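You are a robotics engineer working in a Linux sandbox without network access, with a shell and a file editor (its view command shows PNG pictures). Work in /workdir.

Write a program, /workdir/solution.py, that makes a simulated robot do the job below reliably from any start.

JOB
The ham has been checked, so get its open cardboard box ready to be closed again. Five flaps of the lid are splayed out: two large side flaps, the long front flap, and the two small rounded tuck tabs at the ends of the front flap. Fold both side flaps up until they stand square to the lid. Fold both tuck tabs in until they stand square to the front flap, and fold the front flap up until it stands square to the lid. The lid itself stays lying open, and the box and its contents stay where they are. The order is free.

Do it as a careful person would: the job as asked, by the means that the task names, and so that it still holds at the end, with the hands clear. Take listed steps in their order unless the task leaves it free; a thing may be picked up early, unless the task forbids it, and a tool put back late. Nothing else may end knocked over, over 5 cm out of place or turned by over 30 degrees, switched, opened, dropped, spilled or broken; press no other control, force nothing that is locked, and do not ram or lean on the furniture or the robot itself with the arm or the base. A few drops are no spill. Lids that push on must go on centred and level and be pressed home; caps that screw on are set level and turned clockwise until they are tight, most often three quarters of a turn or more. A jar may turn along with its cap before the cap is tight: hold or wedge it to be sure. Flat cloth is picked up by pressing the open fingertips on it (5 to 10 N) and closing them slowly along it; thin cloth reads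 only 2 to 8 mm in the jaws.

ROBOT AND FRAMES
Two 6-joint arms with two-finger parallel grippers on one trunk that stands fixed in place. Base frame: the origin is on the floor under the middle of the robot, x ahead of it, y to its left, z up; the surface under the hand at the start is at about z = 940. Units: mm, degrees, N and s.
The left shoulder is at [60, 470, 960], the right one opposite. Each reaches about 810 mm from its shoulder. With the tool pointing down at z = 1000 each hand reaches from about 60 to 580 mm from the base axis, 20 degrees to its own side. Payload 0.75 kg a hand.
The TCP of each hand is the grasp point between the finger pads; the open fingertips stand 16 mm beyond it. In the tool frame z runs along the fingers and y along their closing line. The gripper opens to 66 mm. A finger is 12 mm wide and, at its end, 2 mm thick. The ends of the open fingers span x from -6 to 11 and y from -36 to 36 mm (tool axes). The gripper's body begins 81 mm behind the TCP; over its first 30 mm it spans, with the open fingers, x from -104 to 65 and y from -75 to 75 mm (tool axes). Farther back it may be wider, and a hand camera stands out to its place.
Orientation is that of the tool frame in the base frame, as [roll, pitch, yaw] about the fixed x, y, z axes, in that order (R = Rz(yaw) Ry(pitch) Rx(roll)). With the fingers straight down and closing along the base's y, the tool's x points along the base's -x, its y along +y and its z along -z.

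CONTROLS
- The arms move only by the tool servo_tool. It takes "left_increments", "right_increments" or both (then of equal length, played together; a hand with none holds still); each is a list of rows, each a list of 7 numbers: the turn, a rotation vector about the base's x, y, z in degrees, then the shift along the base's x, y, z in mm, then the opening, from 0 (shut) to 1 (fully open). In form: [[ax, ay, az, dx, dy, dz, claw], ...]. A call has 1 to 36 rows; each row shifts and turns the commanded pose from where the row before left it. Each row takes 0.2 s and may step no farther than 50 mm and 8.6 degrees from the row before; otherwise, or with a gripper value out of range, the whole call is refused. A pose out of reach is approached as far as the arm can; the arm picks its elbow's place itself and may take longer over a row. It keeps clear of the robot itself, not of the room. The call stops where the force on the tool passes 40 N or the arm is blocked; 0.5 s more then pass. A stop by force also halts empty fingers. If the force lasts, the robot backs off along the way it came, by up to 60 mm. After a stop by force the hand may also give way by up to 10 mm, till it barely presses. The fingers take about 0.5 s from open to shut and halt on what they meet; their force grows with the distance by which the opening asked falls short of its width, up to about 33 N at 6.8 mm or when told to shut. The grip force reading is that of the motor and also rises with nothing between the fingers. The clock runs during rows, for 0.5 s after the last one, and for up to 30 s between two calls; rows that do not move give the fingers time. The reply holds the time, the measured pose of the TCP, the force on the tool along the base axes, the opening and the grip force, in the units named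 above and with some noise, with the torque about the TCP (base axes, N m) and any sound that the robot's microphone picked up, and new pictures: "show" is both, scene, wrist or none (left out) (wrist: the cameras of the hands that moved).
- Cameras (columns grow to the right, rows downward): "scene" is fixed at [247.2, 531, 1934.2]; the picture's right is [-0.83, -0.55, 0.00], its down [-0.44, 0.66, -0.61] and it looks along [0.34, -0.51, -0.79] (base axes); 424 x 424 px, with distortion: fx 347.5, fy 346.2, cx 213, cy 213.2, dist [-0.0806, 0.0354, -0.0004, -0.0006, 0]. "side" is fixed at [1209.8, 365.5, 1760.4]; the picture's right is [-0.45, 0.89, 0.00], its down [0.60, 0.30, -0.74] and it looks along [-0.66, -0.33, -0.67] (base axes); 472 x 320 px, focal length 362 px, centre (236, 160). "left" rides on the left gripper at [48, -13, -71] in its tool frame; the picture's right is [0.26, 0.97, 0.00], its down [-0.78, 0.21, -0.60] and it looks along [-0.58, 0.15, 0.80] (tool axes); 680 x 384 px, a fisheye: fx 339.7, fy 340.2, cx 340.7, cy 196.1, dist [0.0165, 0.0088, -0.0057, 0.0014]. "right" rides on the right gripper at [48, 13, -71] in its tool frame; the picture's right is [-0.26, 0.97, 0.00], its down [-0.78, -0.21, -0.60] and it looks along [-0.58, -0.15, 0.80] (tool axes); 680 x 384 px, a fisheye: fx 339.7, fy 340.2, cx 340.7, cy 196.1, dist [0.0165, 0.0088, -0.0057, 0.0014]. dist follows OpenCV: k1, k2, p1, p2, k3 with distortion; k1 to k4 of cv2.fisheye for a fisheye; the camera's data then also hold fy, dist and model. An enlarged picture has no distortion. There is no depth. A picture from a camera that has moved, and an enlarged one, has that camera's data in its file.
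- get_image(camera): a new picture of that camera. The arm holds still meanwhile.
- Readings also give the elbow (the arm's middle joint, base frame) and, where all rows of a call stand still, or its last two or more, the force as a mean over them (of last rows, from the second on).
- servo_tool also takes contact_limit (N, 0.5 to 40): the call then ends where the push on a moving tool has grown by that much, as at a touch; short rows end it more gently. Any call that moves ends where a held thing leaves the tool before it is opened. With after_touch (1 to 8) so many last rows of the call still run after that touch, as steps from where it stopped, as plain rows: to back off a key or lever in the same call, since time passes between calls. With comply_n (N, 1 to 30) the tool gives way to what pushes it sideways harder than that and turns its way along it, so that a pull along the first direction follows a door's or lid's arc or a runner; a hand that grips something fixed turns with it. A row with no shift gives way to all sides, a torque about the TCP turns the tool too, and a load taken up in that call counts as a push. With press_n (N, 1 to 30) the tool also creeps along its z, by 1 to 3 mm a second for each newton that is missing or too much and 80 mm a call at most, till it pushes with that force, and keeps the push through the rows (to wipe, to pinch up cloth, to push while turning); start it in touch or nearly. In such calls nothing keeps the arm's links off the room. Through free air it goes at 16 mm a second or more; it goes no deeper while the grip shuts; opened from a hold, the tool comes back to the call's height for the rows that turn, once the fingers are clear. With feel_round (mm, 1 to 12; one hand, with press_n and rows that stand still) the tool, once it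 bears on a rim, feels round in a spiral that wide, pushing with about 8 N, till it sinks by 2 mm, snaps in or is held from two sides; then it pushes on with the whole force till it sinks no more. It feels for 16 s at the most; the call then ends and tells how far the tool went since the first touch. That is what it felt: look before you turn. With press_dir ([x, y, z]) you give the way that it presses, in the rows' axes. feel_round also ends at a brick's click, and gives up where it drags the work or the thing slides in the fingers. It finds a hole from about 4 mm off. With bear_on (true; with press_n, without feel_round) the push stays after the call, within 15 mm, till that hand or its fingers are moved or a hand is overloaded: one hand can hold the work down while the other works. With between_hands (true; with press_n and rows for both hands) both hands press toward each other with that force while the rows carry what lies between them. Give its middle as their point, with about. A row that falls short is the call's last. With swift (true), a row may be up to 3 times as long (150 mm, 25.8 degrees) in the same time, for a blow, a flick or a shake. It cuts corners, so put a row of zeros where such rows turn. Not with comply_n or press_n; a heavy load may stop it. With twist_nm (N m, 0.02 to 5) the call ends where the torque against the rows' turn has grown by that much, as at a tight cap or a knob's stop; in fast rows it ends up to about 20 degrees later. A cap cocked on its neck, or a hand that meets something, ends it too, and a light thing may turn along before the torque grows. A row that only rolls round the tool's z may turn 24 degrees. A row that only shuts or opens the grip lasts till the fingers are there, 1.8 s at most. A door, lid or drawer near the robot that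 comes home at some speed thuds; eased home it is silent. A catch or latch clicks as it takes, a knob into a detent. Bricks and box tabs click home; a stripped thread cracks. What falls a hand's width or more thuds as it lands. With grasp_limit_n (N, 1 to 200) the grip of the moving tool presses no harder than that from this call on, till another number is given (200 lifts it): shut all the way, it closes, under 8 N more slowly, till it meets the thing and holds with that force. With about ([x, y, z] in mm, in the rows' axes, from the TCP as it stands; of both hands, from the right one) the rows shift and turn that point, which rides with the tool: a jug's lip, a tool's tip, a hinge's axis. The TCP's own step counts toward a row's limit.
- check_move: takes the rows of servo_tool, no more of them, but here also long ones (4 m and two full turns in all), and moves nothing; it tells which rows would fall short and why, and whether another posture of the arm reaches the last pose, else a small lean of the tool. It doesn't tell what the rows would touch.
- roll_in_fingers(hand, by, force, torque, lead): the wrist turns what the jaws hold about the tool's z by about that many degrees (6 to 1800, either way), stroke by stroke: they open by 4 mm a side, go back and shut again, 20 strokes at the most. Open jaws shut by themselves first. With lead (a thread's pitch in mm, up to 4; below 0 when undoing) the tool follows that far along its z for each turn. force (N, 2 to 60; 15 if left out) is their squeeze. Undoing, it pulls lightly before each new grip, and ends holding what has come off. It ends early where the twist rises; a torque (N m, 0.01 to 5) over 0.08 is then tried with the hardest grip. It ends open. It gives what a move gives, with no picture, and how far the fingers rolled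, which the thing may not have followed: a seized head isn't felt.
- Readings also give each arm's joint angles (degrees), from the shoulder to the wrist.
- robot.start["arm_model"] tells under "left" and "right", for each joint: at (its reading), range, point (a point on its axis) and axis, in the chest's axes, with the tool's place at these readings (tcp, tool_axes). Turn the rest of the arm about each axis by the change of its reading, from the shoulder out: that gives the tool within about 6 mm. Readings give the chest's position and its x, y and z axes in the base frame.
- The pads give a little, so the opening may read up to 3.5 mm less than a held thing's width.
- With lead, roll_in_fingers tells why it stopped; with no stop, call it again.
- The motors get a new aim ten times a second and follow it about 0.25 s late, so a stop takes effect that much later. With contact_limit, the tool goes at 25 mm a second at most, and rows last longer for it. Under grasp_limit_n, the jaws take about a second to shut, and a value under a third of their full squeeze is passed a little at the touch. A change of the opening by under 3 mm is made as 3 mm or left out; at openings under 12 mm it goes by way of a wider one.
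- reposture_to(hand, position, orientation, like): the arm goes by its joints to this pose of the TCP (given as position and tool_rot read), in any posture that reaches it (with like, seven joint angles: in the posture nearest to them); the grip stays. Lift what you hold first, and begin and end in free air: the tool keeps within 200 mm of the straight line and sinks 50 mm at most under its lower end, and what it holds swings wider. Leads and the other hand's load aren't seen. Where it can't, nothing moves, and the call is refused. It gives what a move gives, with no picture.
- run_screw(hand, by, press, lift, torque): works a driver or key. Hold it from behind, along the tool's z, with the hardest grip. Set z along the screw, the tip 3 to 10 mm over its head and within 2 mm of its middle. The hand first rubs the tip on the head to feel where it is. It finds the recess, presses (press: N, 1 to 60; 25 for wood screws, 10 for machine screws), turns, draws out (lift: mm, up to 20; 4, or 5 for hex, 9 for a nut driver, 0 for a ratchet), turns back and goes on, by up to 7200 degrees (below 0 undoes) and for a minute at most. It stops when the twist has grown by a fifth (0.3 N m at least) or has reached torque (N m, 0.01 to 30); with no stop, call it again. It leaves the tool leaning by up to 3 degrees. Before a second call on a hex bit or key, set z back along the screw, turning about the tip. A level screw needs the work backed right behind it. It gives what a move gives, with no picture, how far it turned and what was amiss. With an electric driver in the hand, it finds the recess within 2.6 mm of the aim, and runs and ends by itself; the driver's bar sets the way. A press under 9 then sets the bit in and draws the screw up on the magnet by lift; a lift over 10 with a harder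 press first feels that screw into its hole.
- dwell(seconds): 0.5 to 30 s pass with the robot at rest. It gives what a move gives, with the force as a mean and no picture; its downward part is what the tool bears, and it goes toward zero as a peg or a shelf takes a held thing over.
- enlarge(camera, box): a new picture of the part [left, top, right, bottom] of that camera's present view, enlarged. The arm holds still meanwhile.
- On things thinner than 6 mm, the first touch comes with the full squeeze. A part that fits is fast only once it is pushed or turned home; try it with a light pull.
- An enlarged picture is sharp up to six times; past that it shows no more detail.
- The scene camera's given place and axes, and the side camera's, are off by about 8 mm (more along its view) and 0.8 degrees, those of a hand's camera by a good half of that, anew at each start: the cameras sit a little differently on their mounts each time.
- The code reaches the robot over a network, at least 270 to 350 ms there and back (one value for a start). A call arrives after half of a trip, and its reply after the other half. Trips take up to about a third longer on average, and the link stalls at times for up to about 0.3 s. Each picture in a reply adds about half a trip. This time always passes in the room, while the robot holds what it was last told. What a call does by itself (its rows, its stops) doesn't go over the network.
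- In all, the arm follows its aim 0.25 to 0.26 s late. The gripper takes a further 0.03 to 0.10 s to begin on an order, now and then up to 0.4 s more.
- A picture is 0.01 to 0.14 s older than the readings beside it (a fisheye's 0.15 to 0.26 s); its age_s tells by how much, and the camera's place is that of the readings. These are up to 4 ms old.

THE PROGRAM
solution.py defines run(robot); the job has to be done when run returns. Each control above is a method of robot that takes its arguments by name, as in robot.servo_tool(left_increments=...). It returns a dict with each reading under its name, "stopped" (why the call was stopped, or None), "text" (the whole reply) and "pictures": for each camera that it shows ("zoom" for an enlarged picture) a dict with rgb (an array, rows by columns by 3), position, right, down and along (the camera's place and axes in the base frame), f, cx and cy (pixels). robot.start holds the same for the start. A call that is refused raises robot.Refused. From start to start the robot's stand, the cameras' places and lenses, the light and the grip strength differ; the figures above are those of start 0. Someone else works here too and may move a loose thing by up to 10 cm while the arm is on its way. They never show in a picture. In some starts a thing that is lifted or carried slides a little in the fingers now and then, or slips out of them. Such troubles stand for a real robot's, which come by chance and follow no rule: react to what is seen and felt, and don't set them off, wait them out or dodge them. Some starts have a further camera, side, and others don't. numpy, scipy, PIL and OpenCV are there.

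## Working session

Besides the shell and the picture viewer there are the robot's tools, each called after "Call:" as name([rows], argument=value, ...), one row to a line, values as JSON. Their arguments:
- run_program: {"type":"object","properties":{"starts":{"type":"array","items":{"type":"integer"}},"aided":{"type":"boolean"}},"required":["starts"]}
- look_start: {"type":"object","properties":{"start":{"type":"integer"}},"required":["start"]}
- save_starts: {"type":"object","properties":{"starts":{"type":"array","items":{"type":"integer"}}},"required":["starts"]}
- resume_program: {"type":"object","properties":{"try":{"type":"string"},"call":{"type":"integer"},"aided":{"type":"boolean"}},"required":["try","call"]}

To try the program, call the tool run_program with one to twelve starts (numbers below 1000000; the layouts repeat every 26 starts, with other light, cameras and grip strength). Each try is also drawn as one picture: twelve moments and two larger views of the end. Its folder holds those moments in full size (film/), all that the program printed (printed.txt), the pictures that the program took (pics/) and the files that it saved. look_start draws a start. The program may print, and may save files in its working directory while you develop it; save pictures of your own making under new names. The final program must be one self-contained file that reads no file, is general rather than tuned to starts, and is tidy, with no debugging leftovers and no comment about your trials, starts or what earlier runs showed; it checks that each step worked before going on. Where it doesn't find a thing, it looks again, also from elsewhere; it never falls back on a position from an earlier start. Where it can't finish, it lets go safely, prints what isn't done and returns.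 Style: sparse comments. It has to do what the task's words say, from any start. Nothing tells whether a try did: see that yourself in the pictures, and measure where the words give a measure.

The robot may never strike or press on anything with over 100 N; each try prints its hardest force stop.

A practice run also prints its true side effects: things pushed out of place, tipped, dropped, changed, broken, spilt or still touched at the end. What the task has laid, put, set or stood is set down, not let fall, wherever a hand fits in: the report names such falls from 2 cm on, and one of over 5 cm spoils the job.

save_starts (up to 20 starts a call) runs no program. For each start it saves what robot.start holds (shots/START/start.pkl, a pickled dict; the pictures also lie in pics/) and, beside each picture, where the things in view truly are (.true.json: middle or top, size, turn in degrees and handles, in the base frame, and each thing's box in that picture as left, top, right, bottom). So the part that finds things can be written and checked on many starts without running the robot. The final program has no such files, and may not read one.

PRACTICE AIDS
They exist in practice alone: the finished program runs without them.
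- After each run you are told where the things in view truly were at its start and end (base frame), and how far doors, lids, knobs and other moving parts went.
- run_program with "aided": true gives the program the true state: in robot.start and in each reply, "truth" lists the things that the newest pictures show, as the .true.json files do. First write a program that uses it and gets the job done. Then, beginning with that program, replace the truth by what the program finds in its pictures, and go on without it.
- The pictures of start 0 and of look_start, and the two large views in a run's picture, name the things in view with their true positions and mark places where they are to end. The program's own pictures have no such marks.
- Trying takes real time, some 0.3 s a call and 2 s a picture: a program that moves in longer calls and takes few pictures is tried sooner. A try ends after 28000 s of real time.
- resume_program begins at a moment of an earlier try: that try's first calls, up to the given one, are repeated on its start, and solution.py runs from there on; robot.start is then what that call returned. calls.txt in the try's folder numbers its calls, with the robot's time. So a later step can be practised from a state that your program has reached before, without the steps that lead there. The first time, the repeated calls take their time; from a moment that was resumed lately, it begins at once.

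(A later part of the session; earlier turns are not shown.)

View /workdir/tmp/a.png

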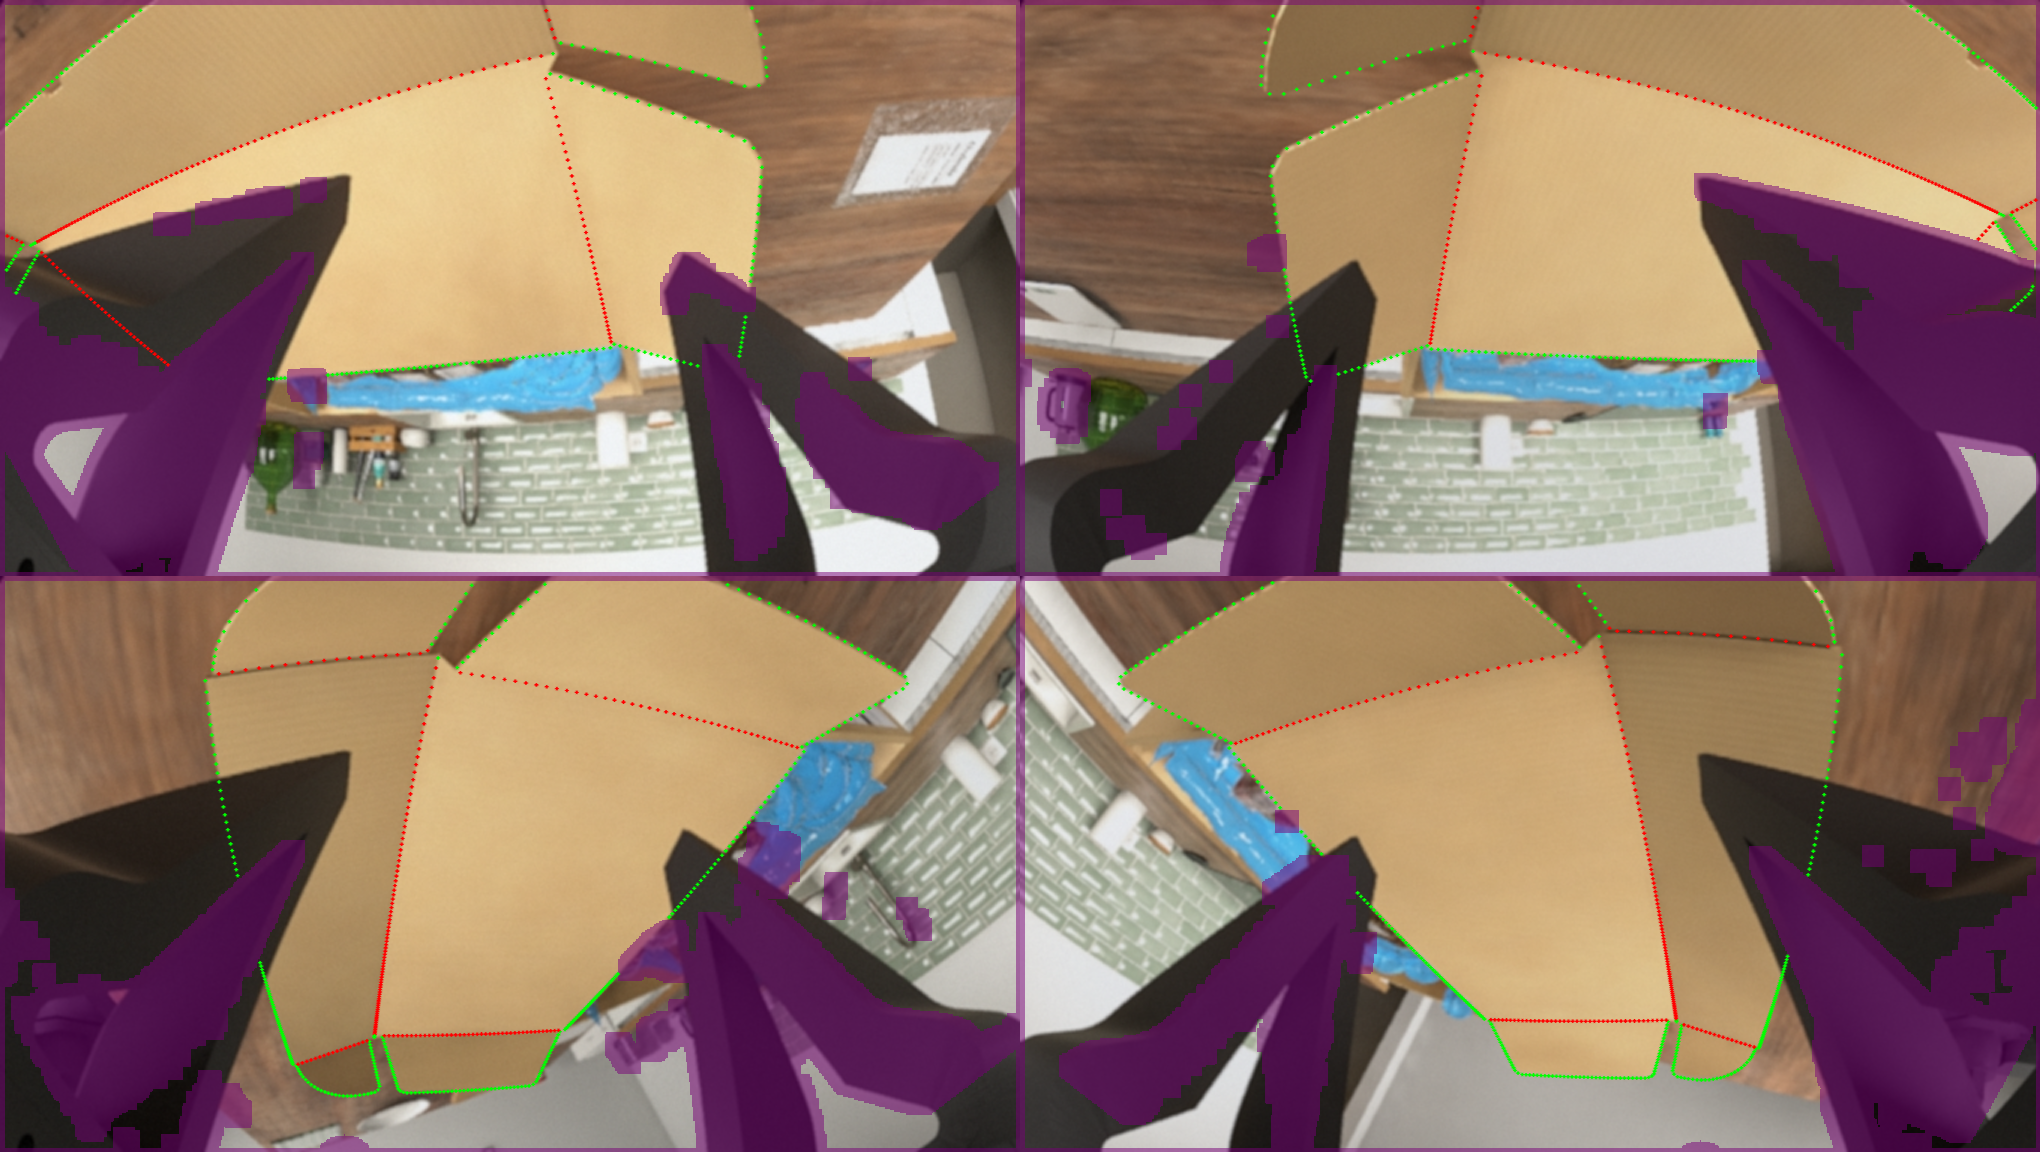

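View /workdir/tmp/b.png

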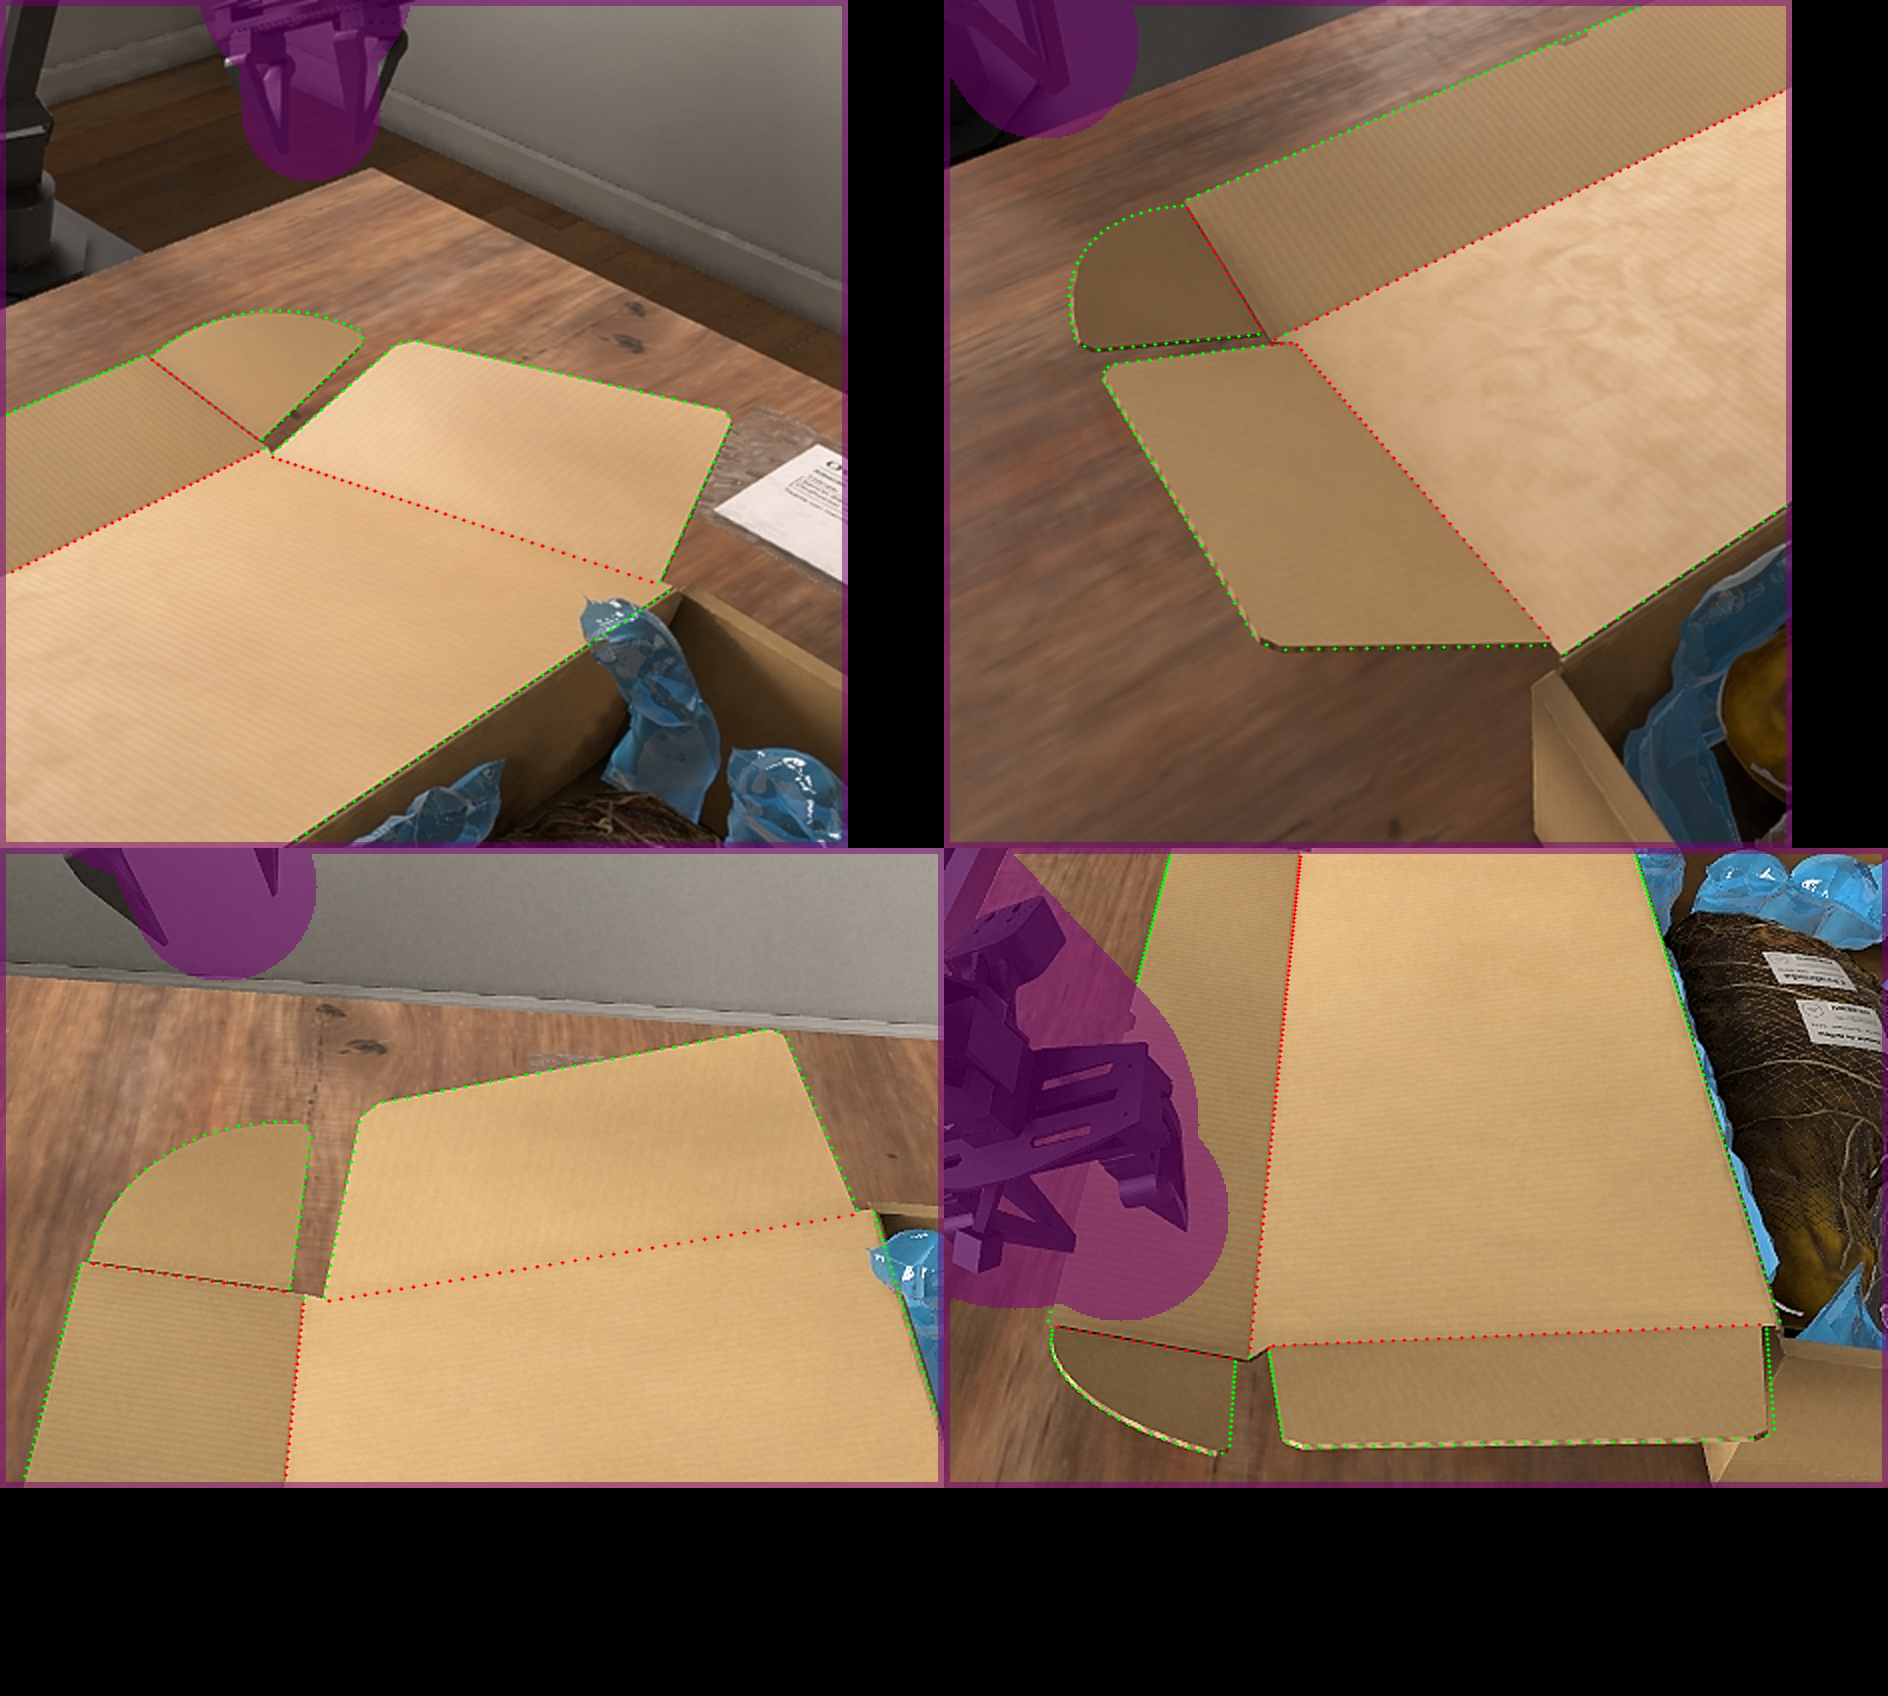

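Call:
run_program(starts=[2,5,9,12,14,15], aided=true)

```text
start 2: the program ran to its end; ended at 287 s after 176 calls; force stops 0; side effects: none; picture: runs/013_start2/film.png
truly, at the start (base frame, mm): near side flap middle [712.0, 353.0, 1071.0], turned to 60.1 degrees (shut 0.0, open 80.0); far side flap middle [712.0, -353.0, 1071.0], turned to 60.1 degrees (shut 0.0, open 80.0); near tuck tab middle [511.0, 353.0, 1023.0], turned to 60.0 degrees (shut 0.0, open 80.0); far tuck tab middle [511.0, -353.0, 1023.0], turned to 60.0 degrees (shut 0.0, open 80.0); front flap middle [502.0, 0.0, 999.0], turned to 20.8 degrees (shut 90.0, open 21.0)
truly, at the end (base frame, mm): near side flap middle [704.0, 299.0, 1101.0], turned to 0.2 degrees (shut 0.0, open 80.0); far side flap middle [703.0, -298.0, 1101.0], turned to -0.6 degrees (shut 0.0, open 80.0); near tuck tab middle [596.0, 310.0, 1066.0], turned to -1.2 degrees (shut 0.0, open 80.0); far tuck tab middle [596.0, -311.0, 1066.0], turned to 0.4 degrees (shut 0.0, open 80.0); front flap middle [548.0, 0.0, 1058.0], turned to 89.5 degrees (shut 90.0, open 21.0)
truly, parts that move: near side flap turns from 0 (shut) to 80 (open) degrees: 60.1 at the start, 0.2 to 60.1 on the way, 0.2 at the end; far side flap turns from 0 (shut) to 80 (open) degrees: 60.1 at the start, -0.6 to 60.3 on the way, -0.6 at the end; near tuck tab turns from 0 (shut) to 80 (open) degrees: 60 at the start, -1.2 to 60.3 on the way, -1.2 at the end; far tuck tab turns from 0 (shut) to 80 (open) degrees: 60 at the start, 0.4 to 60.3 on the way, 0.4 at the end; front flap turns from 90 (shut) to 21 (open) degrees: 20.8 at the start, 20.8 to 89.5 on the way, 89.5 at the end; box lid turns from 0 (shut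) to 197 (open) degrees: 196.8 at the start, 188.3 to 197.1 on the way, 196.6 at the end

   view left t 239.6 [ 492.  386. 1206.] err [-8.7  1.8 10.2] [-1.7  0.3 -0.6] F [-12.2, 0.3, -11.8] 
   view right t 239.6 [ 492. -384. 1206.] err [-6.9 -2.9  6.8] [1.6 0.9 0.4] F [-15.8, -0.1, -16.2] 
LOOK {'lid': 196.7, 'left side': 0.2, 'right side': -0.6, 'left tab': 16.0, 'right tab': 10.3, 'front': 0.5}
RESULT left tab goal 15 got 16.0 off 0.0 -> 2.3 r 77 lid 196.7
RESULT right tab goal 15 got 10.3 off 0.0 -> -6.5 r 77 lid 196.7
   pre left t 247.4 [ 572.  430. 1080.] err [-0.8 -0.3  1.9] [ 1.5  0.4 -0.4] F [0.6, -0.4, 4.6] 
   pre left t 248.4 [ 577.  423. 1075.] err [ 0.1  3.5 -0.4] [-0.4  0.3  0.7] F [0.7, 1.8, 5.9] 
   in left t 250.1 [ 612.  383. 1047.] err [-3.1 -1.6 -4.5] [-0.2  0.7 -0.3] F [-14.6, -0.6, 0.0] 
   arc left t 251.6 [ 618.  360. 1049.] err [2.8 2.2 0.1] [ 0.1 -0.4  1. ] F [-17.8, -1.1, -1.9] 
   arc left t 253.1 [ 622.  346. 1050.] err [ 0.3  0.5 -0.5] [-0.1  0.2  0.1] F [-17.4, -0.3, -3.2] 
EXTRA ['heard: thud']
   creep 3.7 left t 254.6 [ 623.  343. 1050.] err [-0.7 -0.8  0.2] [ 0.  -0.1 -0.4] F [-13.2, 0.9, -0.4] 
   out left t 259.9 [ 492.  386. 1206.] err [ 9.6 -1.7 -9.4] [ 0.2  3.2 -0.7] F [15.3, -1.0, 10.2] 
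   pre right t 264.4 [ 577. -432. 1081.] err [-1.5  0.1  2.1] [-1.5  0.2  0.3] F [3.0, -0.5, 6.6] 
   pre right t 265.5 [ 582. -425. 1076.] err [-0.6 -1.7 -0.3] [ 0.2  0.6 -0.7] F [2.2, -1.1, 6.1] 
   in right t 267.2 [ 615. -383. 1048.] err [-2.8  0.3 -6.6] [ 0.4  0.9 -0.1] F [-18.3, 0.9, -1.9] 
   arc right t 268.6 [ 618. -364. 1049.] err [ 2.   0.8 -2.9] [-0.  -0.2 -0.3] F [-16.3, 0.8, -4.9] 
   arc right t 270.2 [ 622. -353. 1050.] err [ 0.3 -0.7  2.6] [ 0.  -0.2  0. ] F [-20.2, 0.3, -4.9] 
   creep 3.9 right t 271.7 [ 622. -350. 1053.] err [ 0.7 -0.1  0.3] [-0.   0.1  0.2] F [-6.3, -1.7, 1.1] 
   out right t 276.8 [ 492. -384. 1206.] err [ 8.1  3.3 -5.8] [0.2 3.  0.9] F [15.7, 1.2, 11.1] 
   view left t 279.8 [ 447.  310. 1201.] err [ 1.5 -2.2  1.2] [2.2 0.2 0.9] F [15.0, -5.1, 9.8] 
   view right t 279.8 [ 447. -310. 1201.] err [-0.   2.5  4.1] [-2.9  0.1 -0.5] F [15.2, 5.4, 11.9] 
   view left t 283.8 [ 492.  386. 1206.] err [-8.   2.9  9.6] [-1.2  0.2 -0.5] F [-12.1, 0.0, -12.2] 
   view right t 283.8 [ 492. -384. 1206.] err [-7.7 -2.6  6.1] [1.4 1.1 0.3] F [-15.5, -0.3, -15.3] 
LOOK {'lid': 196.6, 'left side': 0.2, 'right side': -0.6, 'left tab': -1.2, 'right tab': 0.4, 'front': 0.5}
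RESULT left tab goal 0 got -1.2 off 2.3 -> 1.1 r 78 lid 196.6
RESULT right tab goal 0 got 0.4 off -6.5 -> -6.4 r 79 lid 196.6

start 5: the program ran to its end; ended at 289 s after 182 calls; force stops 0; side effects: none; picture: runs/013_start5/film.png
truly, at the start (base frame, mm): near side flap middle [712.0, 353.0, 1071.0], turned to 60.1 degrees (shut 0.0, open 80.0); far side flap middle [712.0, -353.0, 1071.0], turned to 60.1 degrees (shut 0.0, open 80.0); near tuck tab middle [511.0, 353.0, 1023.0], turned to 60.0 degrees (shut 0.0, open 80.0); far tuck tab middle [511.0, -353.0, 1023.0], turned to 60.0 degrees (shut 0.0, open 80.0); front flap middle [502.0, 0.0, 999.0], turned to 20.8 degrees (shut 90.0, open 21.0)
truly, at the end (base frame, mm): near side flap middle [704.0, 300.0, 1104.0], turned to 1.3 degrees (shut 0.0, open 80.0); far side flap middle [704.0, -299.0, 1104.0], turned to 0.4 degrees (shut 0.0, open 80.0); near tuck tab middle [598.0, 309.0, 1069.0], turned to -1.7 degrees (shut 0.0, open 80.0); far tuck tab middle [598.0, -312.0, 1069.0], turned to 1.6 degrees (shut 0.0, open 80.0); front flap middle [549.0, 0.0, 1064.0], turned to 91.1 degrees (shut 90.0, open 21.0)
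truly, parts that move: near side flap turns from 0 (shut) to 80 (open) degrees: 60.1 at the start, 1.3 to 60.1 on the way, 1.3 at the end; far side flap turns from 0 (shut) to 80 (open) degrees: 60.1 at the start, 0.4 to 60.3 on the way, 0.4 at the end; near tuck tab turns from 0 (shut) to 80 (open) degrees: 60 at the start, -1.7 to 60.3 on the way, -1.7 at the end; far tuck tab turns from 0 (shut) to 80 (open) degrees: 60 at the start, 1.6 to 60.4 on the way, 1.6 at the end; front flap turns from 90 (shut) to 21 (open) degrees: 20.8 at the start, 20.8 to 91.1 on the way, 91.1 at the end; box lid turns from 0 (shut) to 197 (open) degrees: 196.8 at the start, 186.8 to 196.8 on the way, 195.8 at the end
2] F [7.8, 2.5, 1.5] 
   view left t 242.5 [ 490.  386. 1210.] err [-7.3  3.5  5.3] [-1.3  0.8 -0.3] F [-14.9, 0.5, -15.4] 
   view right t 242.5 [ 490. -384. 1210.] err [-7.  -1.9  7.4] [1.8 0.5 0.6] F [-14.5, 0.0, -14.2] 
LOOK {'lid': 195.8, 'left side': 1.3, 'right side': 0.4, 'left tab': -1.7, 'right tab': 18.5, 'front': -1.1}
RESULT left tab goal 15 got -1.7 off 0.0 -> -22.3 r 77 lid 195.8
RESULT right tab goal 15 got 18.5 off 0.0 -> 4.6 r 79 lid 195.8
   pre left t 250.0 [ 594.  435. 1089.] err [-1.8 -1.7  3.2] [ 1.3  0.1 -0.3] F [3.9, 0.7, 6.1] 
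   pre left t 251.0 [ 599.  428. 1084.] err [ 0.2  3.6 -0. ] [-0.1  0.7  0.6] F [1.0, 2.1, 5.9] 
   in left t 252.7 [ 626.  385. 1053.] err [-3.3 -1.  -5.7] [-0.2  0.8  0. ] F [-19.6, -0.9, -3.3] 
   arc left t 254.2 [ 620.  373. 1052.] err [  7.1   0.6 -15.4] [-0.1  0.9  0. ] F [20.3, 3.2, 0.4] 
   arc left t 255.8 [ 622.  370. 1052.] err [-0.1  0.1 -1.5] [-0.1  0.5  0.5] F [4.0, 0.4, -4.8] 
   creep 3.3 left t 257.1 [ 622.  367. 1050.] err [-0.6 -0.6  0.7] [-0.  -0.1 -0.4] F [7.8, 2.3, -4.8] 
   out left t 262.4 [ 490.  386. 1210.] err [ 6.5 -1.7  9.4] [-0.1  3.6 -2.6] F [6.3, -0.4, 0.8] 
   pre right t 266.8 [ 571. -429. 1083.] err [-1.6  0.3  3.1] [-1.5  0.2  0.4] F [1.1, -0.2, 6.3] 
   pre right t 267.9 [ 577. -422. 1079.] err [ 0.5 -3.3 -0.4] [ 0.3  0.7 -0.7] F [-0.2, -2.0, 6.3] 
   in right t 269.5 [ 611. -382. 1049.] err [-2.9 -0.3 -6.4] [0.3 0.7 0. ] F [-16.4, 1.1, -1.5] 
   arc right t 271.2 [ 619. -359. 1051.] err [ 2.5 -1.5  0.5] [ 0.3 -0.6 -0.6] F [-17.7, 0.6, -3.1] 
   arc right t 272.7 [ 623. -342. 1052.] err [-0.7  0.1  0.1] [-0.1  0.3  0.1] F [-18.8, 0.9, -4.4] 
   creep 3.0 right t 273.9 [ 623. -339. 1053.] err [-0.2 -0.1 -0.6] [-0.1  0.   0.3] F [-12.8, -1.7, -1.2] 
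   out right t 279.2 [ 490. -384. 1210.] err [10.6  2.  -6. ] [-0.2  3.   0.6] F [18.0, 1.4, 15.1] 
   view left t 282.0 [ 445.  310. 1205.] err [-0.1 -2.1  0.8] [2.5 0.2 0.5] F [11.5, -4.1, 7.0] 
   view right t 282.0 [ 445. -310. 1205.] err [-0.7  3.6  2.2] [-2.6  0.2 -0.3] F [15.0, 5.6, 11.5] 
   view left t 286.0 [ 490.  386. 1210.] err [-6.7  3.5  8. ] [-1.7  0.6 -0.5] F [-15.9, -0.7, -16.1] 
   view right t 286.0 [ 490. -384. 1210.] err [-7.9 -3.6  7.1] [1.5 0.3 0.5] F [-14.6, 0.0, -15.1] 
LOOK {'lid': 195.8, 'left side': 1.3, 'right side': 0.4, 'left tab': -1.7, 'right tab': 1.6, 'front': -1.1}
RESULT left tab goal 0 got -1.7 off -22.3 -> -24.3 r 75 lid 195.8
RESULT right tab goal 0 got 1.6 off 4.6 -> 6.4 r 77 lid 195.8

start 9: the program ran to its end; ended at 276 s after 176 calls; force stops 0; side effects: none; picture: runs/013_start9/film.png
truly, at the start (base frame, mm): near side flap middle [762.0, 303.0, 1071.0], turned to 60.1 degrees (shut 0.0, open 80.0); far side flap middle [762.0, -403.0, 1071.0], turned to 60.1 degrees (shut 0.0, open 80.0); near tuck tab middle [561.0, 303.0, 1023.0], turned to 60.0 degrees (shut 0.0, open 80.0); far tuck tab middle [561.0, -403.0, 1023.0], turned to 60.0 degrees (shut 0.0, open 80.0); front flap middle [552.0, -50.0, 999.0], turned to 20.8 degrees (shut 90.0, open 21.0)
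truly, at the end (base frame, mm): near side flap middle [753.0, 249.0, 1100.0], turned to 0.1 degrees (shut 0.0, open 80.0); far side flap middle [753.0, -349.0, 1100.0], turned to -0.0 degrees (shut 0.0, open 80.0); near tuck tab middle [647.0, 260.0, 1065.0], turned to -0.6 degrees (shut 0.0, open 80.0); far tuck tab middle [647.0, -360.0, 1065.0], turned to -0.2 degrees (shut 0.0, open 80.0); front flap middle [598.0, -50.0, 1057.0], turned to 89.7 degrees (shut 90.0, open 21.0)
truly, parts that move: near side flap turns from 0 (shut) to 80 (open) degrees: 60.1 at the start, 0.1 to 60.1 on the way, 0.1 at the end; far side flap turns from 0 (shut) to 80 (open) degrees: 60.1 at the start, -0 to 60.2 on the way, -0 at the end; near tuck tab turns from 0 (shut) to 80 (open) degrees: 60 at the start, -0.6 to 60.3 on the way, -0.6 at the end; far tuck tab turns from 0 (shut) to 80 (open) degrees: 60 at the start, -0.2 to 60.3 on the way, -0.2 at the end; front flap turns from 90 (shut) to 21 (open) degrees: 20.8 at the start, 20.8 to 89.7 on the way, 89.7 at the end; box lid turns from 0 (shut) to 197 (open) degrees: 196.8 at the start, 189.7 to 197.2 on the way, 196.9 at the end
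t 230.0 [ 542.  336. 1204.] err [-7.5  2.4 14.9] [-2.1  0.5 -0.7] F [-17.5, 2.1, -15.8] 
   view right t 230.0 [ 542. -434. 1204.] err [-7.7 -1.3 10.8] [1.9 0.2 0.6] F [-1.6, 1.0, 2.2] 
LOOK {'lid': 197.0, 'left side': 0.1, 'right side': -0.0, 'left tab': 21.4, 'right tab': 15.7, 'front': 0.3}
RESULT left tab goal 15 got 21.4 off 0.0 -> 8.5 r 79 lid 197.0
RESULT right tab goal 15 got 15.7 off 0.0 -> 0.5 r 79 lid 197.0
   pre left t 237.2 [ 617.  379. 1077.] err [-0.8 -0.5  3.2] [ 1.4  0.3 -0.3] F [0.6, 0.8, 4.9] 
   pre left t 238.4 [ 623.  373. 1072.] err [ 0.2  3.9 -2.2] [-0.2  0.6  0.7] F [-4.6, 1.2, 2.5] 
   in left t 240.0 [ 659.  333. 1044.] err [-2.3 -0.3 -4.5] [-0.2  0.5 -0.2] F [-15.9, 0.8, -0.2] 
   arc left t 241.8 [ 669.  308. 1047.] err [ 2.1  1.1 -0.1] [ 0.1 -0.3  0.7] F [-15.4, 1.0, -0.7] 
   arc left t 243.3 [ 673.  289. 1049.] err [0.5 0.6 0. ] [-0.1 -0.  -0.1] F [-21.4, 2.2, -3.5] 
EXTRA ['heard: thud']
   creep 3.8 left t 244.8 [ 674.  286. 1049.] err [-0.5 -0.6 -0.2] [ 0.   0.1 -0.3] F [-15.5, 3.1, -2.0] 
   out left t 249.8 [ 542.  336. 1204.] err [  9.   -4.3 -12.2] [ 0.4  3.3 -0.6] F [24.2, -5.9, 16.7] 
   pre right t 254.3 [ 622. -480. 1078.] err [-2.5  1.9  1.9] [-1.3  0.7  0.2] F [1.7, -0.8, 5.3] 
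   pre right t 255.3 [ 627. -474. 1073.] err [-1.2 -2.6 -3.2] [ 0.3  1.1 -0.5] F [-9.3, 1.7, 0.8] 
   in right t 256.9 [ 662. -433. 1045.] err [-0.1  0.2 -2.6] [0.1 0.  0. ] F [-18.9, 3.1, -2.0] 
   arc right t 258.4 [ 668. -411. 1047.] err [ 1.1 -1.9  0.6] [ 0.1 -0.4 -0.5] F [-20.5, 1.2, -3.5] 
   arc right t 259.8 [ 673. -396. 1049.] err [ 0.3 -0.4  0.3] [-0.1  0.3  0.3] F [-21.5, 2.5, -3.1] 
EXTRA ['heard: thud']
   creep 3.5 right t 261.2 [ 673. -394. 1049.] err [-0.3  0.3 -0.1] [-0.1  0.   0.3] F [-18.2, 0.5, -2.0] 
   out right t 266.4 [ 542. -434. 1204.] err [  9.3   1.  -10.8] [0.5 3.3 0.9] F [23.0, -1.8, 15.9] 
   view left t 269.3 [ 497.  260. 1199.] err [ 0.9 -1.9 -2.2] [2.6 0.5 0.6] F [16.4, -7.0, 10.3] 
   view right t 269.3 [ 497. -360. 1199.] err [0.1 2.2 3.1] [-3.   0.6 -0.1] F [14.5, 2.4, 8.8] 
   view left t 273.1 [ 542.  336. 1204.] err [-8.2  1.9 14.3] [-2.   0.7 -0.7] F [-4.3, -0.1, 0.0] 
   view right t 273.1 [ 542. -434. 1204.] err [-8.2 -0.9  9. ] [1.7 0.2 0.2] F [-18.0, 1.8, -14.3] 
LOOK {'lid': 196.9, 'left side': 0.1, 'right side': -0.0, 'left tab': -0.6, 'right tab': -0.2, 'front': 0.3}
RESULT left tab goal 0 got -0.6 off 8.5 -> 7.9 r 79 lid 196.9
RESULT right tab goal 0 got -0.2 off 0.5 -> 0.3 r 78 lid 196.9

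start 12: the program ran to its end; ended at 263 s after 175 calls; force stops 0; side effects: none; picture: runs/013_start12/film.png
truly, at the start (base frame, mm): near side flap middle [712.0, 353.0, 1071.0], turned to 60.1 degrees (shut 0.0, open 80.0); far side flap middle [712.0, -353.0, 1071.0], turned to 60.1 degrees (shut 0.0, open 80.0); near tuck tab middle [511.0, 353.0, 1023.0], turned to 60.0 degrees (shut 0.0, open 80.0); far tuck tab middle [511.0, -353.0, 1023.0], turned to 60.0 degrees (shut 0.0, open 80.0); front flap middle [502.0, 0.0, 999.0], turned to 20.8 degrees (shut 90.0, open 21.0)
truly, at the end (base frame, mm): near side flap middle [704.0, 299.0, 1103.0], turned to -0.4 degrees (shut 0.0, open 80.0); far side flap middle [704.0, -299.0, 1103.0], turned to -0.4 degrees (shut 0.0, open 80.0); near tuck tab middle [596.0, 310.0, 1069.0], turned to -0.8 degrees (shut 0.0, open 80.0); far tuck tab middle [596.0, -310.0, 1069.0], turned to 0.0 degrees (shut 0.0, open 80.0); front flap middle [548.0, 0.0, 1062.0], turned to 89.4 degrees (shut 90.0, open 21.0)
truly, parts that move: near side flap turns from 0 (shut) to 80 (open) degrees: 60.1 at the start, -0.4 to 60.1 on the way, -0.4 at the end; far side flap turns from 0 (shut) to 80 (open) degrees: 60.1 at the start, -0.4 to 60.3 on the way, -0.4 at the end; near tuck tab turns from 0 (shut) to 80 (open) degrees: 60 at the start, -0.8 to 60.3 on the way, -0.8 at the end; far tuck tab turns from 0 (shut) to 80 (open) degrees: 60 at the start, 0 to 60.3 on the way, 0 at the end; front flap turns from 90 (shut) to 21 (open) degrees: 20.8 at the start, 20.8 to 89.4 on the way, 89.4 at the end; box lid turns from 0 (shut) to 197 (open) degrees: 196.8 at the start, 189.6 to 196.8 on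 the way, 196 at the end
right t 217.9 [ 491. -384. 1209.] err [-7.9 -2.3  9.1] [1.8 0.3 0.5] F [-15.8, 0.5, -16.2] 
LOOK {'lid': 196.1, 'left side': -0.4, 'right side': -0.4, 'left tab': 13.7, 'right tab': 5.6, 'front': 0.6}
RESULT left tab goal 15 got 13.7 off 0.0 -> -2.1 r 78 lid 196.1
RESULT right tab goal 15 got 5.6 off 0.0 -> -11.5 r 77 lid 196.1
   pre left t 224.8 [ 573.  432. 1083.] err [-0.2  0.3  1.9] [ 1.2  0.3 -0.3] F [0.6, 0.7, 5.4] 
   pre left t 225.9 [ 579.  425. 1078.] err [0.6 1.2 0.1] [-0.2  0.3  0.5] F [0.1, 2.3, 5.5] 
   in left t 227.4 [ 612.  384. 1050.] err [-3.1 -1.5 -4.4] [-0.1  0.9 -0.2] F [-15.8, -0.8, -0.7] 
   arc left t 228.8 [ 617.  363. 1051.] err [ 1.8  1.1 -0.1] [-0.1 -0.3  0.5] F [-16.3, -1.1, -3.0] 
   arc left t 230.2 [ 622.  350. 1053.] err [ 1.1 -0.1 -0.2] [-0.1 -0.   0.3] F [-17.5, -0.3, -2.9] 
   creep 3.1 left t 231.4 [ 623.  347. 1053.] err [ 1.2  0.8 -0.1] [-0.  -0.1 -0.2] F [-18.3, 1.0, -3.9] 
   creep 1.1 left t 232.6 [ 624.  347. 1052.] err [-0.1 -0.1  0.3] [ 0.   0.  -0.1] F [-11.2, 0.7, -1.0] 
   out left t 237.8 [ 491.  386. 1209.] err [  7.4  -2.5 -10. ] [ 0.2  2.9 -0.7] F [13.1, -1.4, 7.7] 
   pre right t 242.0 [ 582. -431. 1086.] err [-1.2  1.1  4.2] [-1.4  0.1  0.5] F [1.1, -1.0, 6.7] 
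   pre right t 243.1 [ 587. -424. 1081.] err [ 0.2 -2.6 -1. ] [ 0.3  0.5 -0.7] F [-1.0, -1.4, 5.9] 
   in right t 244.6 [ 618. -382. 1052.] err [-1.  -1.  -5.4] [ 0.4  1.1 -0.1] F [-19.2, 1.4, -3.0] 
   arc right t 246.0 [ 618. -366. 1052.] err [  3.3  -0.9 -13.9] [ 0.2  0.9 -0.2] F [-1.0, 0.1, -5.1] 
   arc right t 247.4 [ 621. -358. 1053.] err [-0.2  0.1 -1.9] [-0.2  0.1 -0.2] F [-6.4, -0.9, -7.5] 
EXTRA ['heard: thud']
   creep 3.0 right t 248.6 [ 621. -356. 1051.] err [-0.4  0.5  1.6] [-0.  -0.1  0.4] F [-6.9, -0.2, -5.6] 
   out right t 253.8 [ 491. -384. 1209.] err [9.  2.5 2.1] [0.1 4.1 2.1] F [1.5, -0.3, -8.9] 
   view left t 256.6 [ 446.  310. 1204.] err [ 1.6 -3.5  0.8] [2.5 0.6 0.7] F [8.7, -3.3, 2.1] 
   view right t 256.6 [ 446. -310. 1204.] err [-3.3  4.9  6.5] [-3.4 -0.1 -0.6] F [11.9, 5.0, 7.5] 
   view left t 260.2 [ 491.  386. 1209.] err [-7.8  2.6  9.8] [-1.7  0.4 -0.5] F [-14.1, 0.9, -14.0] 
   view right t 260.2 [ 491. -384. 1209.] err [-7.5 -4.3  7.8] [1.6 0.3 0.5] F [-16.4, 0.2, -16.1] 
LOOK {'lid': 196.0, 'left side': -0.4, 'right side': -0.4, 'left tab': -0.8, 'right tab': 0.0, 'front': 0.6}
RESULT left tab goal 0 got -0.8 off -2.1 -> -3.2 r 80 lid 196.0
RESULT right tab goal 0 got 0.0 off -11.5 -> -11.3 r 77 lid 196.0

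start 14: the program ran to its end; ended at 289 s after 177 calls; force stops 0; side effects: none; picture: runs/013_start14/film.png
truly, at the start (base frame, mm): near side flap middle [712.0, 353.0, 1071.0], turned to 60.1 degrees (shut 0.0, open 80.0); far side flap middle [712.0, -353.0, 1071.0], turned to 60.1 degrees (shut 0.0, open 80.0); near tuck tab middle [511.0, 353.0, 1023.0], turned to 60.0 degrees (shut 0.0, open 80.0); far tuck tab middle [511.0, -353.0, 1023.0], turned to 60.0 degrees (shut 0.0, open 80.0); front flap middle [502.0, 0.0, 999.0], turned to 20.8 degrees (shut 90.0, open 21.0)
truly, at the end (base frame, mm): near side flap middle [704.0, 298.0, 1104.0], turned to -1.2 degrees (shut 0.0, open 80.0); far side flap middle [704.0, -298.0, 1104.0], turned to -1.2 degrees (shut 0.0, open 80.0); near tuck tab middle [595.0, 309.0, 1072.0], turned to -2.2 degrees (shut 0.0, open 80.0); far tuck tab middle [595.0, -309.0, 1072.0], turned to -1.7 degrees (shut 0.0, open 80.0); front flap middle [547.0, 0.0, 1064.0], turned to 88.8 degrees (shut 90.0, open 21.0)
truly, parts that move: near side flap turns from 0 (shut) to 80 (open) degrees: 60.1 at the start, -1.2 to 60.1 on the way, -1.2 at the end; far side flap turns from 0 (shut) to 80 (open) degrees: 60.1 at the start, -1.2 to 60.3 on the way, -1.2 at the end; near tuck tab turns from 0 (shut) to 80 (open) degrees: 60 at the start, -2.2 to 60.3 on the way, -2.2 at the end; far tuck tab turns from 0 (shut) to 80 (open) degrees: 60 at the start, -1.7 to 60.3 on the way, -1.7 at the end; front flap turns from 90 (shut) to 21 (open) degrees: 20.8 at the start, 20.8 to 88.8 on the way, 88.8 at the end; box lid turns from 0 (shut) to 197 (open) degrees: 196.8 at the start, 187.7 to 196.8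 on the way, 195.6 at the end
   view left t 240.4 [ 490.  386. 1211.] err [-7.6  2.6  6.6] [-1.1  0.5 -0.4] F [-15.4, 0.5, -14.8] 
   view right t 240.4 [ 490. -384. 1211.] err [-7.4 -2.6  7.7] [1.3 0.1 0.2] F [-11.7, 0.5, -9.8] 
LOOK {'lid': 195.6, 'left side': -1.2, 'right side': -1.2, 'left tab': 11.2, 'right tab': 16.7, 'front': 1.2}
RESULT left tab goal 15 got 11.2 off 0.0 -> -4.9 r 78 lid 195.6
RESULT right tab goal 15 got 16.7 off 0.0 -> 2.2 r 78 lid 195.6
   pre left t 248.4 [ 575.  432. 1087.] err [-0.8 -1.1  4. ] [ 1.4  0.3 -0.1] F [3.3, 1.3, 6.5] 
   pre left t 249.5 [ 580.  425. 1082.] err [0.5 2.8 0.4] [-0.1  0.2  0.5] F [3.6, 1.0, 7.2] 
   in left t 251.2 [ 613.  384. 1053.] err [-3.2 -0.3 -7.3] [-0.5  0.8 -0.1] F [-17.9, -0.8, -2.9] 
   arc left t 252.7 [ 616.  364. 1054.] err [ 2.5  0.1 -0.5] [ 0.1 -0.   0.5] F [-18.8, -0.9, -4.5] 
   arc left t 254.3 [ 621.  353. 1055.] err [0.3 1.4 0.1] [-0.2  0.1  0.1] F [-20.1, -1.3, -4.9] 
EXTRA ['heard: thud']
   creep 4.6 left t 255.7 [ 621.  350. 1056.] err [-0.8 -1.3  0.5] [-0.  -0.1 -0.6] F [-11.9, 1.6, -1.7] 
   out left t 261.0 [ 490.  386. 1211.] err [ 10.3  -1.6 -11.4] [-0.1  2.9 -0.9] F [6.8, -0.6, 0.3] 
   pre right t 265.5 [ 570. -430. 1085.] err [-1.3  2.4  3.8] [-1.2  0.   0.5] F [1.9, 0.1, 5.0] 
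   pre right t 266.6 [ 575. -423. 1080.] err [ 0.8 -3.2 -0.6] [ 0.   0.7 -0.7] F [0.3, -2.0, 5.1] 
   in right t 268.3 [ 610. -383. 1052.] err [-2.9 -0.1 -4.8] [ 0.3  0.6 -0.2] F [-14.2, 0.4, -1.5] 
   arc right t 270.0 [ 616. -360. 1054.] err [ 1.3 -1.1 -0.4] [ 0.1 -0.5 -0.4] F [-16.2, -0.3, -2.2] 
   arc right t 271.5 [ 621. -345. 1056.] err [ 0.6  0.3 -1.2] [-0.1  0.  -0.2] F [-17.1, 0.3, -3.1] 
   creep 2.8 right t 272.8 [ 622. -342. 1054.] err [-0.2  0.3 -0.3] [-0.   0.   0.5] F [-15.9, -1.0, -2.2] 
   out right t 278.3 [ 490. -384. 1211.] err [ 8.9  3.3 -6.6] [-0.4  2.6  0.5] F [7.4, 1.9, 1.4] 
   view left t 281.2 [ 445.  310. 1206.] err [ 1.2 -2.5  2.4] [2.1 0.3 0.2] F [13.3, -7.0, 11.3] 
   view right t 281.2 [ 445. -310. 1206.] err [0.1 3.4 2.8] [-2.3 -0.1 -0.6] F [14.3, 6.2, 10.7] 
   view left t 285.4 [ 490.  386. 1211.] err [-7.6  2.9  5.9] [-1.1  0.3 -0.5] F [-15.5, 1.0, -15.6] 
   view right t 285.4 [ 490. -384. 1211.] err [-8.  -2.7  7.1] [1.4 0.8 0.5] F [-12.5, 0.6, -12.2] 
LOOK {'lid': 195.6, 'left side': -1.2, 'right side': -1.2, 'left tab': -2.2, 'right tab': -1.7, 'front': 1.2}
RESULT left tab goal 0 got -2.2 off -4.9 -> -7.0 r 77 lid 195.6
RESULT right tab goal 0 got -1.7 off 2.2 -> -0.1 r 78 lid 195.6

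start 15: the program ran to its end; ended at 280 s after 175 calls; force stops 0; side effects: none; picture: runs/013_start15/film.png
truly, at the start (base frame, mm): near side flap middle [712.0, 353.0, 1071.0], turned to 60.1 degrees (shut 0.0, open 80.0); far side flap middle [712.0, -353.0, 1071.0], turned to 60.1 degrees (shut 0.0, open 80.0); near tuck tab middle [511.0, 353.0, 1023.0], turned to 60.0 degrees (shut 0.0, open 80.0); far tuck tab middle [511.0, -353.0, 1023.0], turned to 60.0 degrees (shut 0.0, open 80.0); front flap middle [502.0, 0.0, 999.0], turned to 20.8 degrees (shut 90.0, open 21.0); packing top drawer middle [458.0, 504.0, 756.0], slid to 0.0 (shut 0.0, open 410.0)
truly, at the end (base frame, mm): near side flap middle [704.0, 300.0, 1102.0], turned to 0.4 degrees (shut 0.0, open 80.0); far side flap middle [704.0, -299.0, 1102.0], turned to -0.3 degrees (shut 0.0, open 80.0); near tuck tab middle [597.0, 311.0, 1067.0], turned to -0.1 degrees (shut 0.0, open 80.0); far tuck tab middle [597.0, -310.0, 1067.0], turned to -0.1 degrees (shut 0.0, open 80.0); front flap middle [548.0, 0.0, 1060.0], turned to 90.0 degrees (shut 90.0, open 21.0)
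truly, parts that move: near side flap turns from 0 (shut) to 80 (open) degrees: 60.1 at the start, 0.4 to 60.1 on the way, 0.4 at the end; far side flap turns from 0 (shut) to 80 (open) degrees: 60.1 at the start, -0.3 to 60.3 on the way, -0.3 at the end; near tuck tab turns from 0 (shut) to 80 (open) degrees: 60 at the start, -0.1 to 60.3 on the way, -0.1 at the end; far tuck tab turns from 0 (shut) to 80 (open) degrees: 60 at the start, -0.1 to 60.3 on the way, -0.1 at the end; front flap turns from 90 (shut) to 21 (open) degrees: 20.8 at the start, 20.8 to 90 on the way, 90 at the end; packing top drawer slides from 0 (shut) to 410 (open) mm: 0 at the start, 0 to 0 on the way, 0 at the end; box lid turns from 0 (shut) to 197 (open) degrees: 196.8 at the start, 187.9 to 196.9 on the way, 196.3 at the end; cutlery top drawer slides from 0 (shut) to 410 (open) mm: 0 at the start, 0 to 0 on the way, 0 at the end
1206.] err [-8.4  2.8  6.9] [-1.1  0.2 -0.2] F [-14.2, 0.0, -14.7] 
   view right t 233.4 [ 492. -384. 1206.] err [-8.  -2.4  8.3] [1.8 0.4 0.4] F [-16.0, -0.3, -15.6] 
LOOK {'lid': 196.6, 'left side': 0.4, 'right side': -0.3, 'left tab': 8.3, 'right tab': 5.5, 'front': 0.0}
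RESULT left tab goal 15 got 8.3 off 0.0 -> -8.6 r 77 lid 196.6
RESULT right tab goal 15 got 5.5 off 0.0 -> -12.4 r 77 lid 196.6
   pre left t 241.2 [ 579.  433. 1082.] err [-1.2  1.1  3.4] [ 1.1  0.2 -0.1] F [1.7, 0.7, 6.1] 
   pre left t 242.2 [ 585.  426. 1077.] err [-0.3  2.   0.1] [-0.1  0.3  0.2] F [2.3, 2.4, 6.4] 
   in left t 243.9 [ 617.  384. 1048.] err [-2.1 -0.7 -6.3] [-0.2  0.9  0.2] F [-16.1, -0.1, -1.9] 
   arc left t 245.3 [ 618.  366. 1049.] err [ 2.8  1.  -4.6] [-0.1 -0.   0.4] F [-13.8, -1.7, -4.6] 
   arc left t 246.8 [ 622.  356. 1050.] err [-0.7  0.9  5.2] [ 0.1 -0.2  0.1] F [-15.3, -0.4, -0.9] 
EXTRA ['heard: thud']
   creep 4.0 left t 248.3 [ 621.  354. 1055.] err [-0.4 -0.6 -0.1] [ 0.  -0.1 -0.4] F [-12.6, 1.3, 0.0] 
   out left t 253.3 [ 492.  386. 1206.] err [ 9.5 -2.7 -7.4] [-0.2  3.  -0.4] F [17.1, -0.8, 11.4] 
   pre right t 257.6 [ 583. -432. 1083.] err [-2.4  1.7  1.6] [-1.3  0.4  0.8] F [2.4, -1.6, 6.6] 
   pre right t 258.7 [ 588. -425. 1078.] err [ 0.4 -2.8  0.1] [ 0.   0.4 -0.7] F [3.2, -1.6, 6.6] 
   in right t 260.3 [ 619. -383. 1049.] err [-2.8 -0.3 -6.4] [ 0.2  0.7 -0.1] F [-18.6, 2.2, -2.5] 
   arc right t 261.8 [ 618. -367. 1049.] err [ 3.5 -0.1 -8. ] [ 0.   0.6 -0.4] F [-12.0, 1.1, -5.4] 
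   arc right t 263.2 [ 622. -359. 1050.] err [-0.4 -1.4  2.3] [ 0.2 -0.2 -0.5] F [-14.8, 1.0, -5.7] 
EXTRA ['heard: thud']
   creep 4.7 right t 264.7 [ 621. -356. 1052.] err [-0.5  0.5  0.6] [-0.2  0.   0.4] F [-15.8, 0.4, -4.3] 
   out right t 269.9 [ 492. -384. 1206.] err [ 8.3  4.  -3. ] [-0.2  3.2  1.3] F [19.5, 2.0, 15.2] 
   view left t 272.8 [ 447.  310. 1201.] err [ 0.5 -3.   2. ] [ 2.2 -0.   0.5] F [12.0, -4.1, 6.2] 
   view right t 272.8 [ 447. -310. 1201.] err [-0.1  2.4  3. ] [-2.9  0.4 -0.6] F [15.0, 6.5, 12.7] 
   view left t 276.7 [ 492.  386. 1206.] err [-7.1  2.9  6.4] [-1.2  0.7 -0.4] F [-14.5, -0.1, -14.4] 
   view right t 276.7 [ 492. -384. 1206.] err [-7.6 -2.3  7. ] [1.8 0.5 0.7] F [-15.4, 0.1, -15.5] 
LOOK {'lid': 196.3, 'left side': 0.4, 'right side': -0.3, 'left tab': -0.1, 'right tab': -0.1, 'front': 0.0}
RESULT left tab goal 0 got -0.1 off -8.6 -> -8.5 r 78 lid 196.3
RESULT right tab goal 0 got -0.1 off -12.4 -> -12.4 r 77 lid 196.3
```

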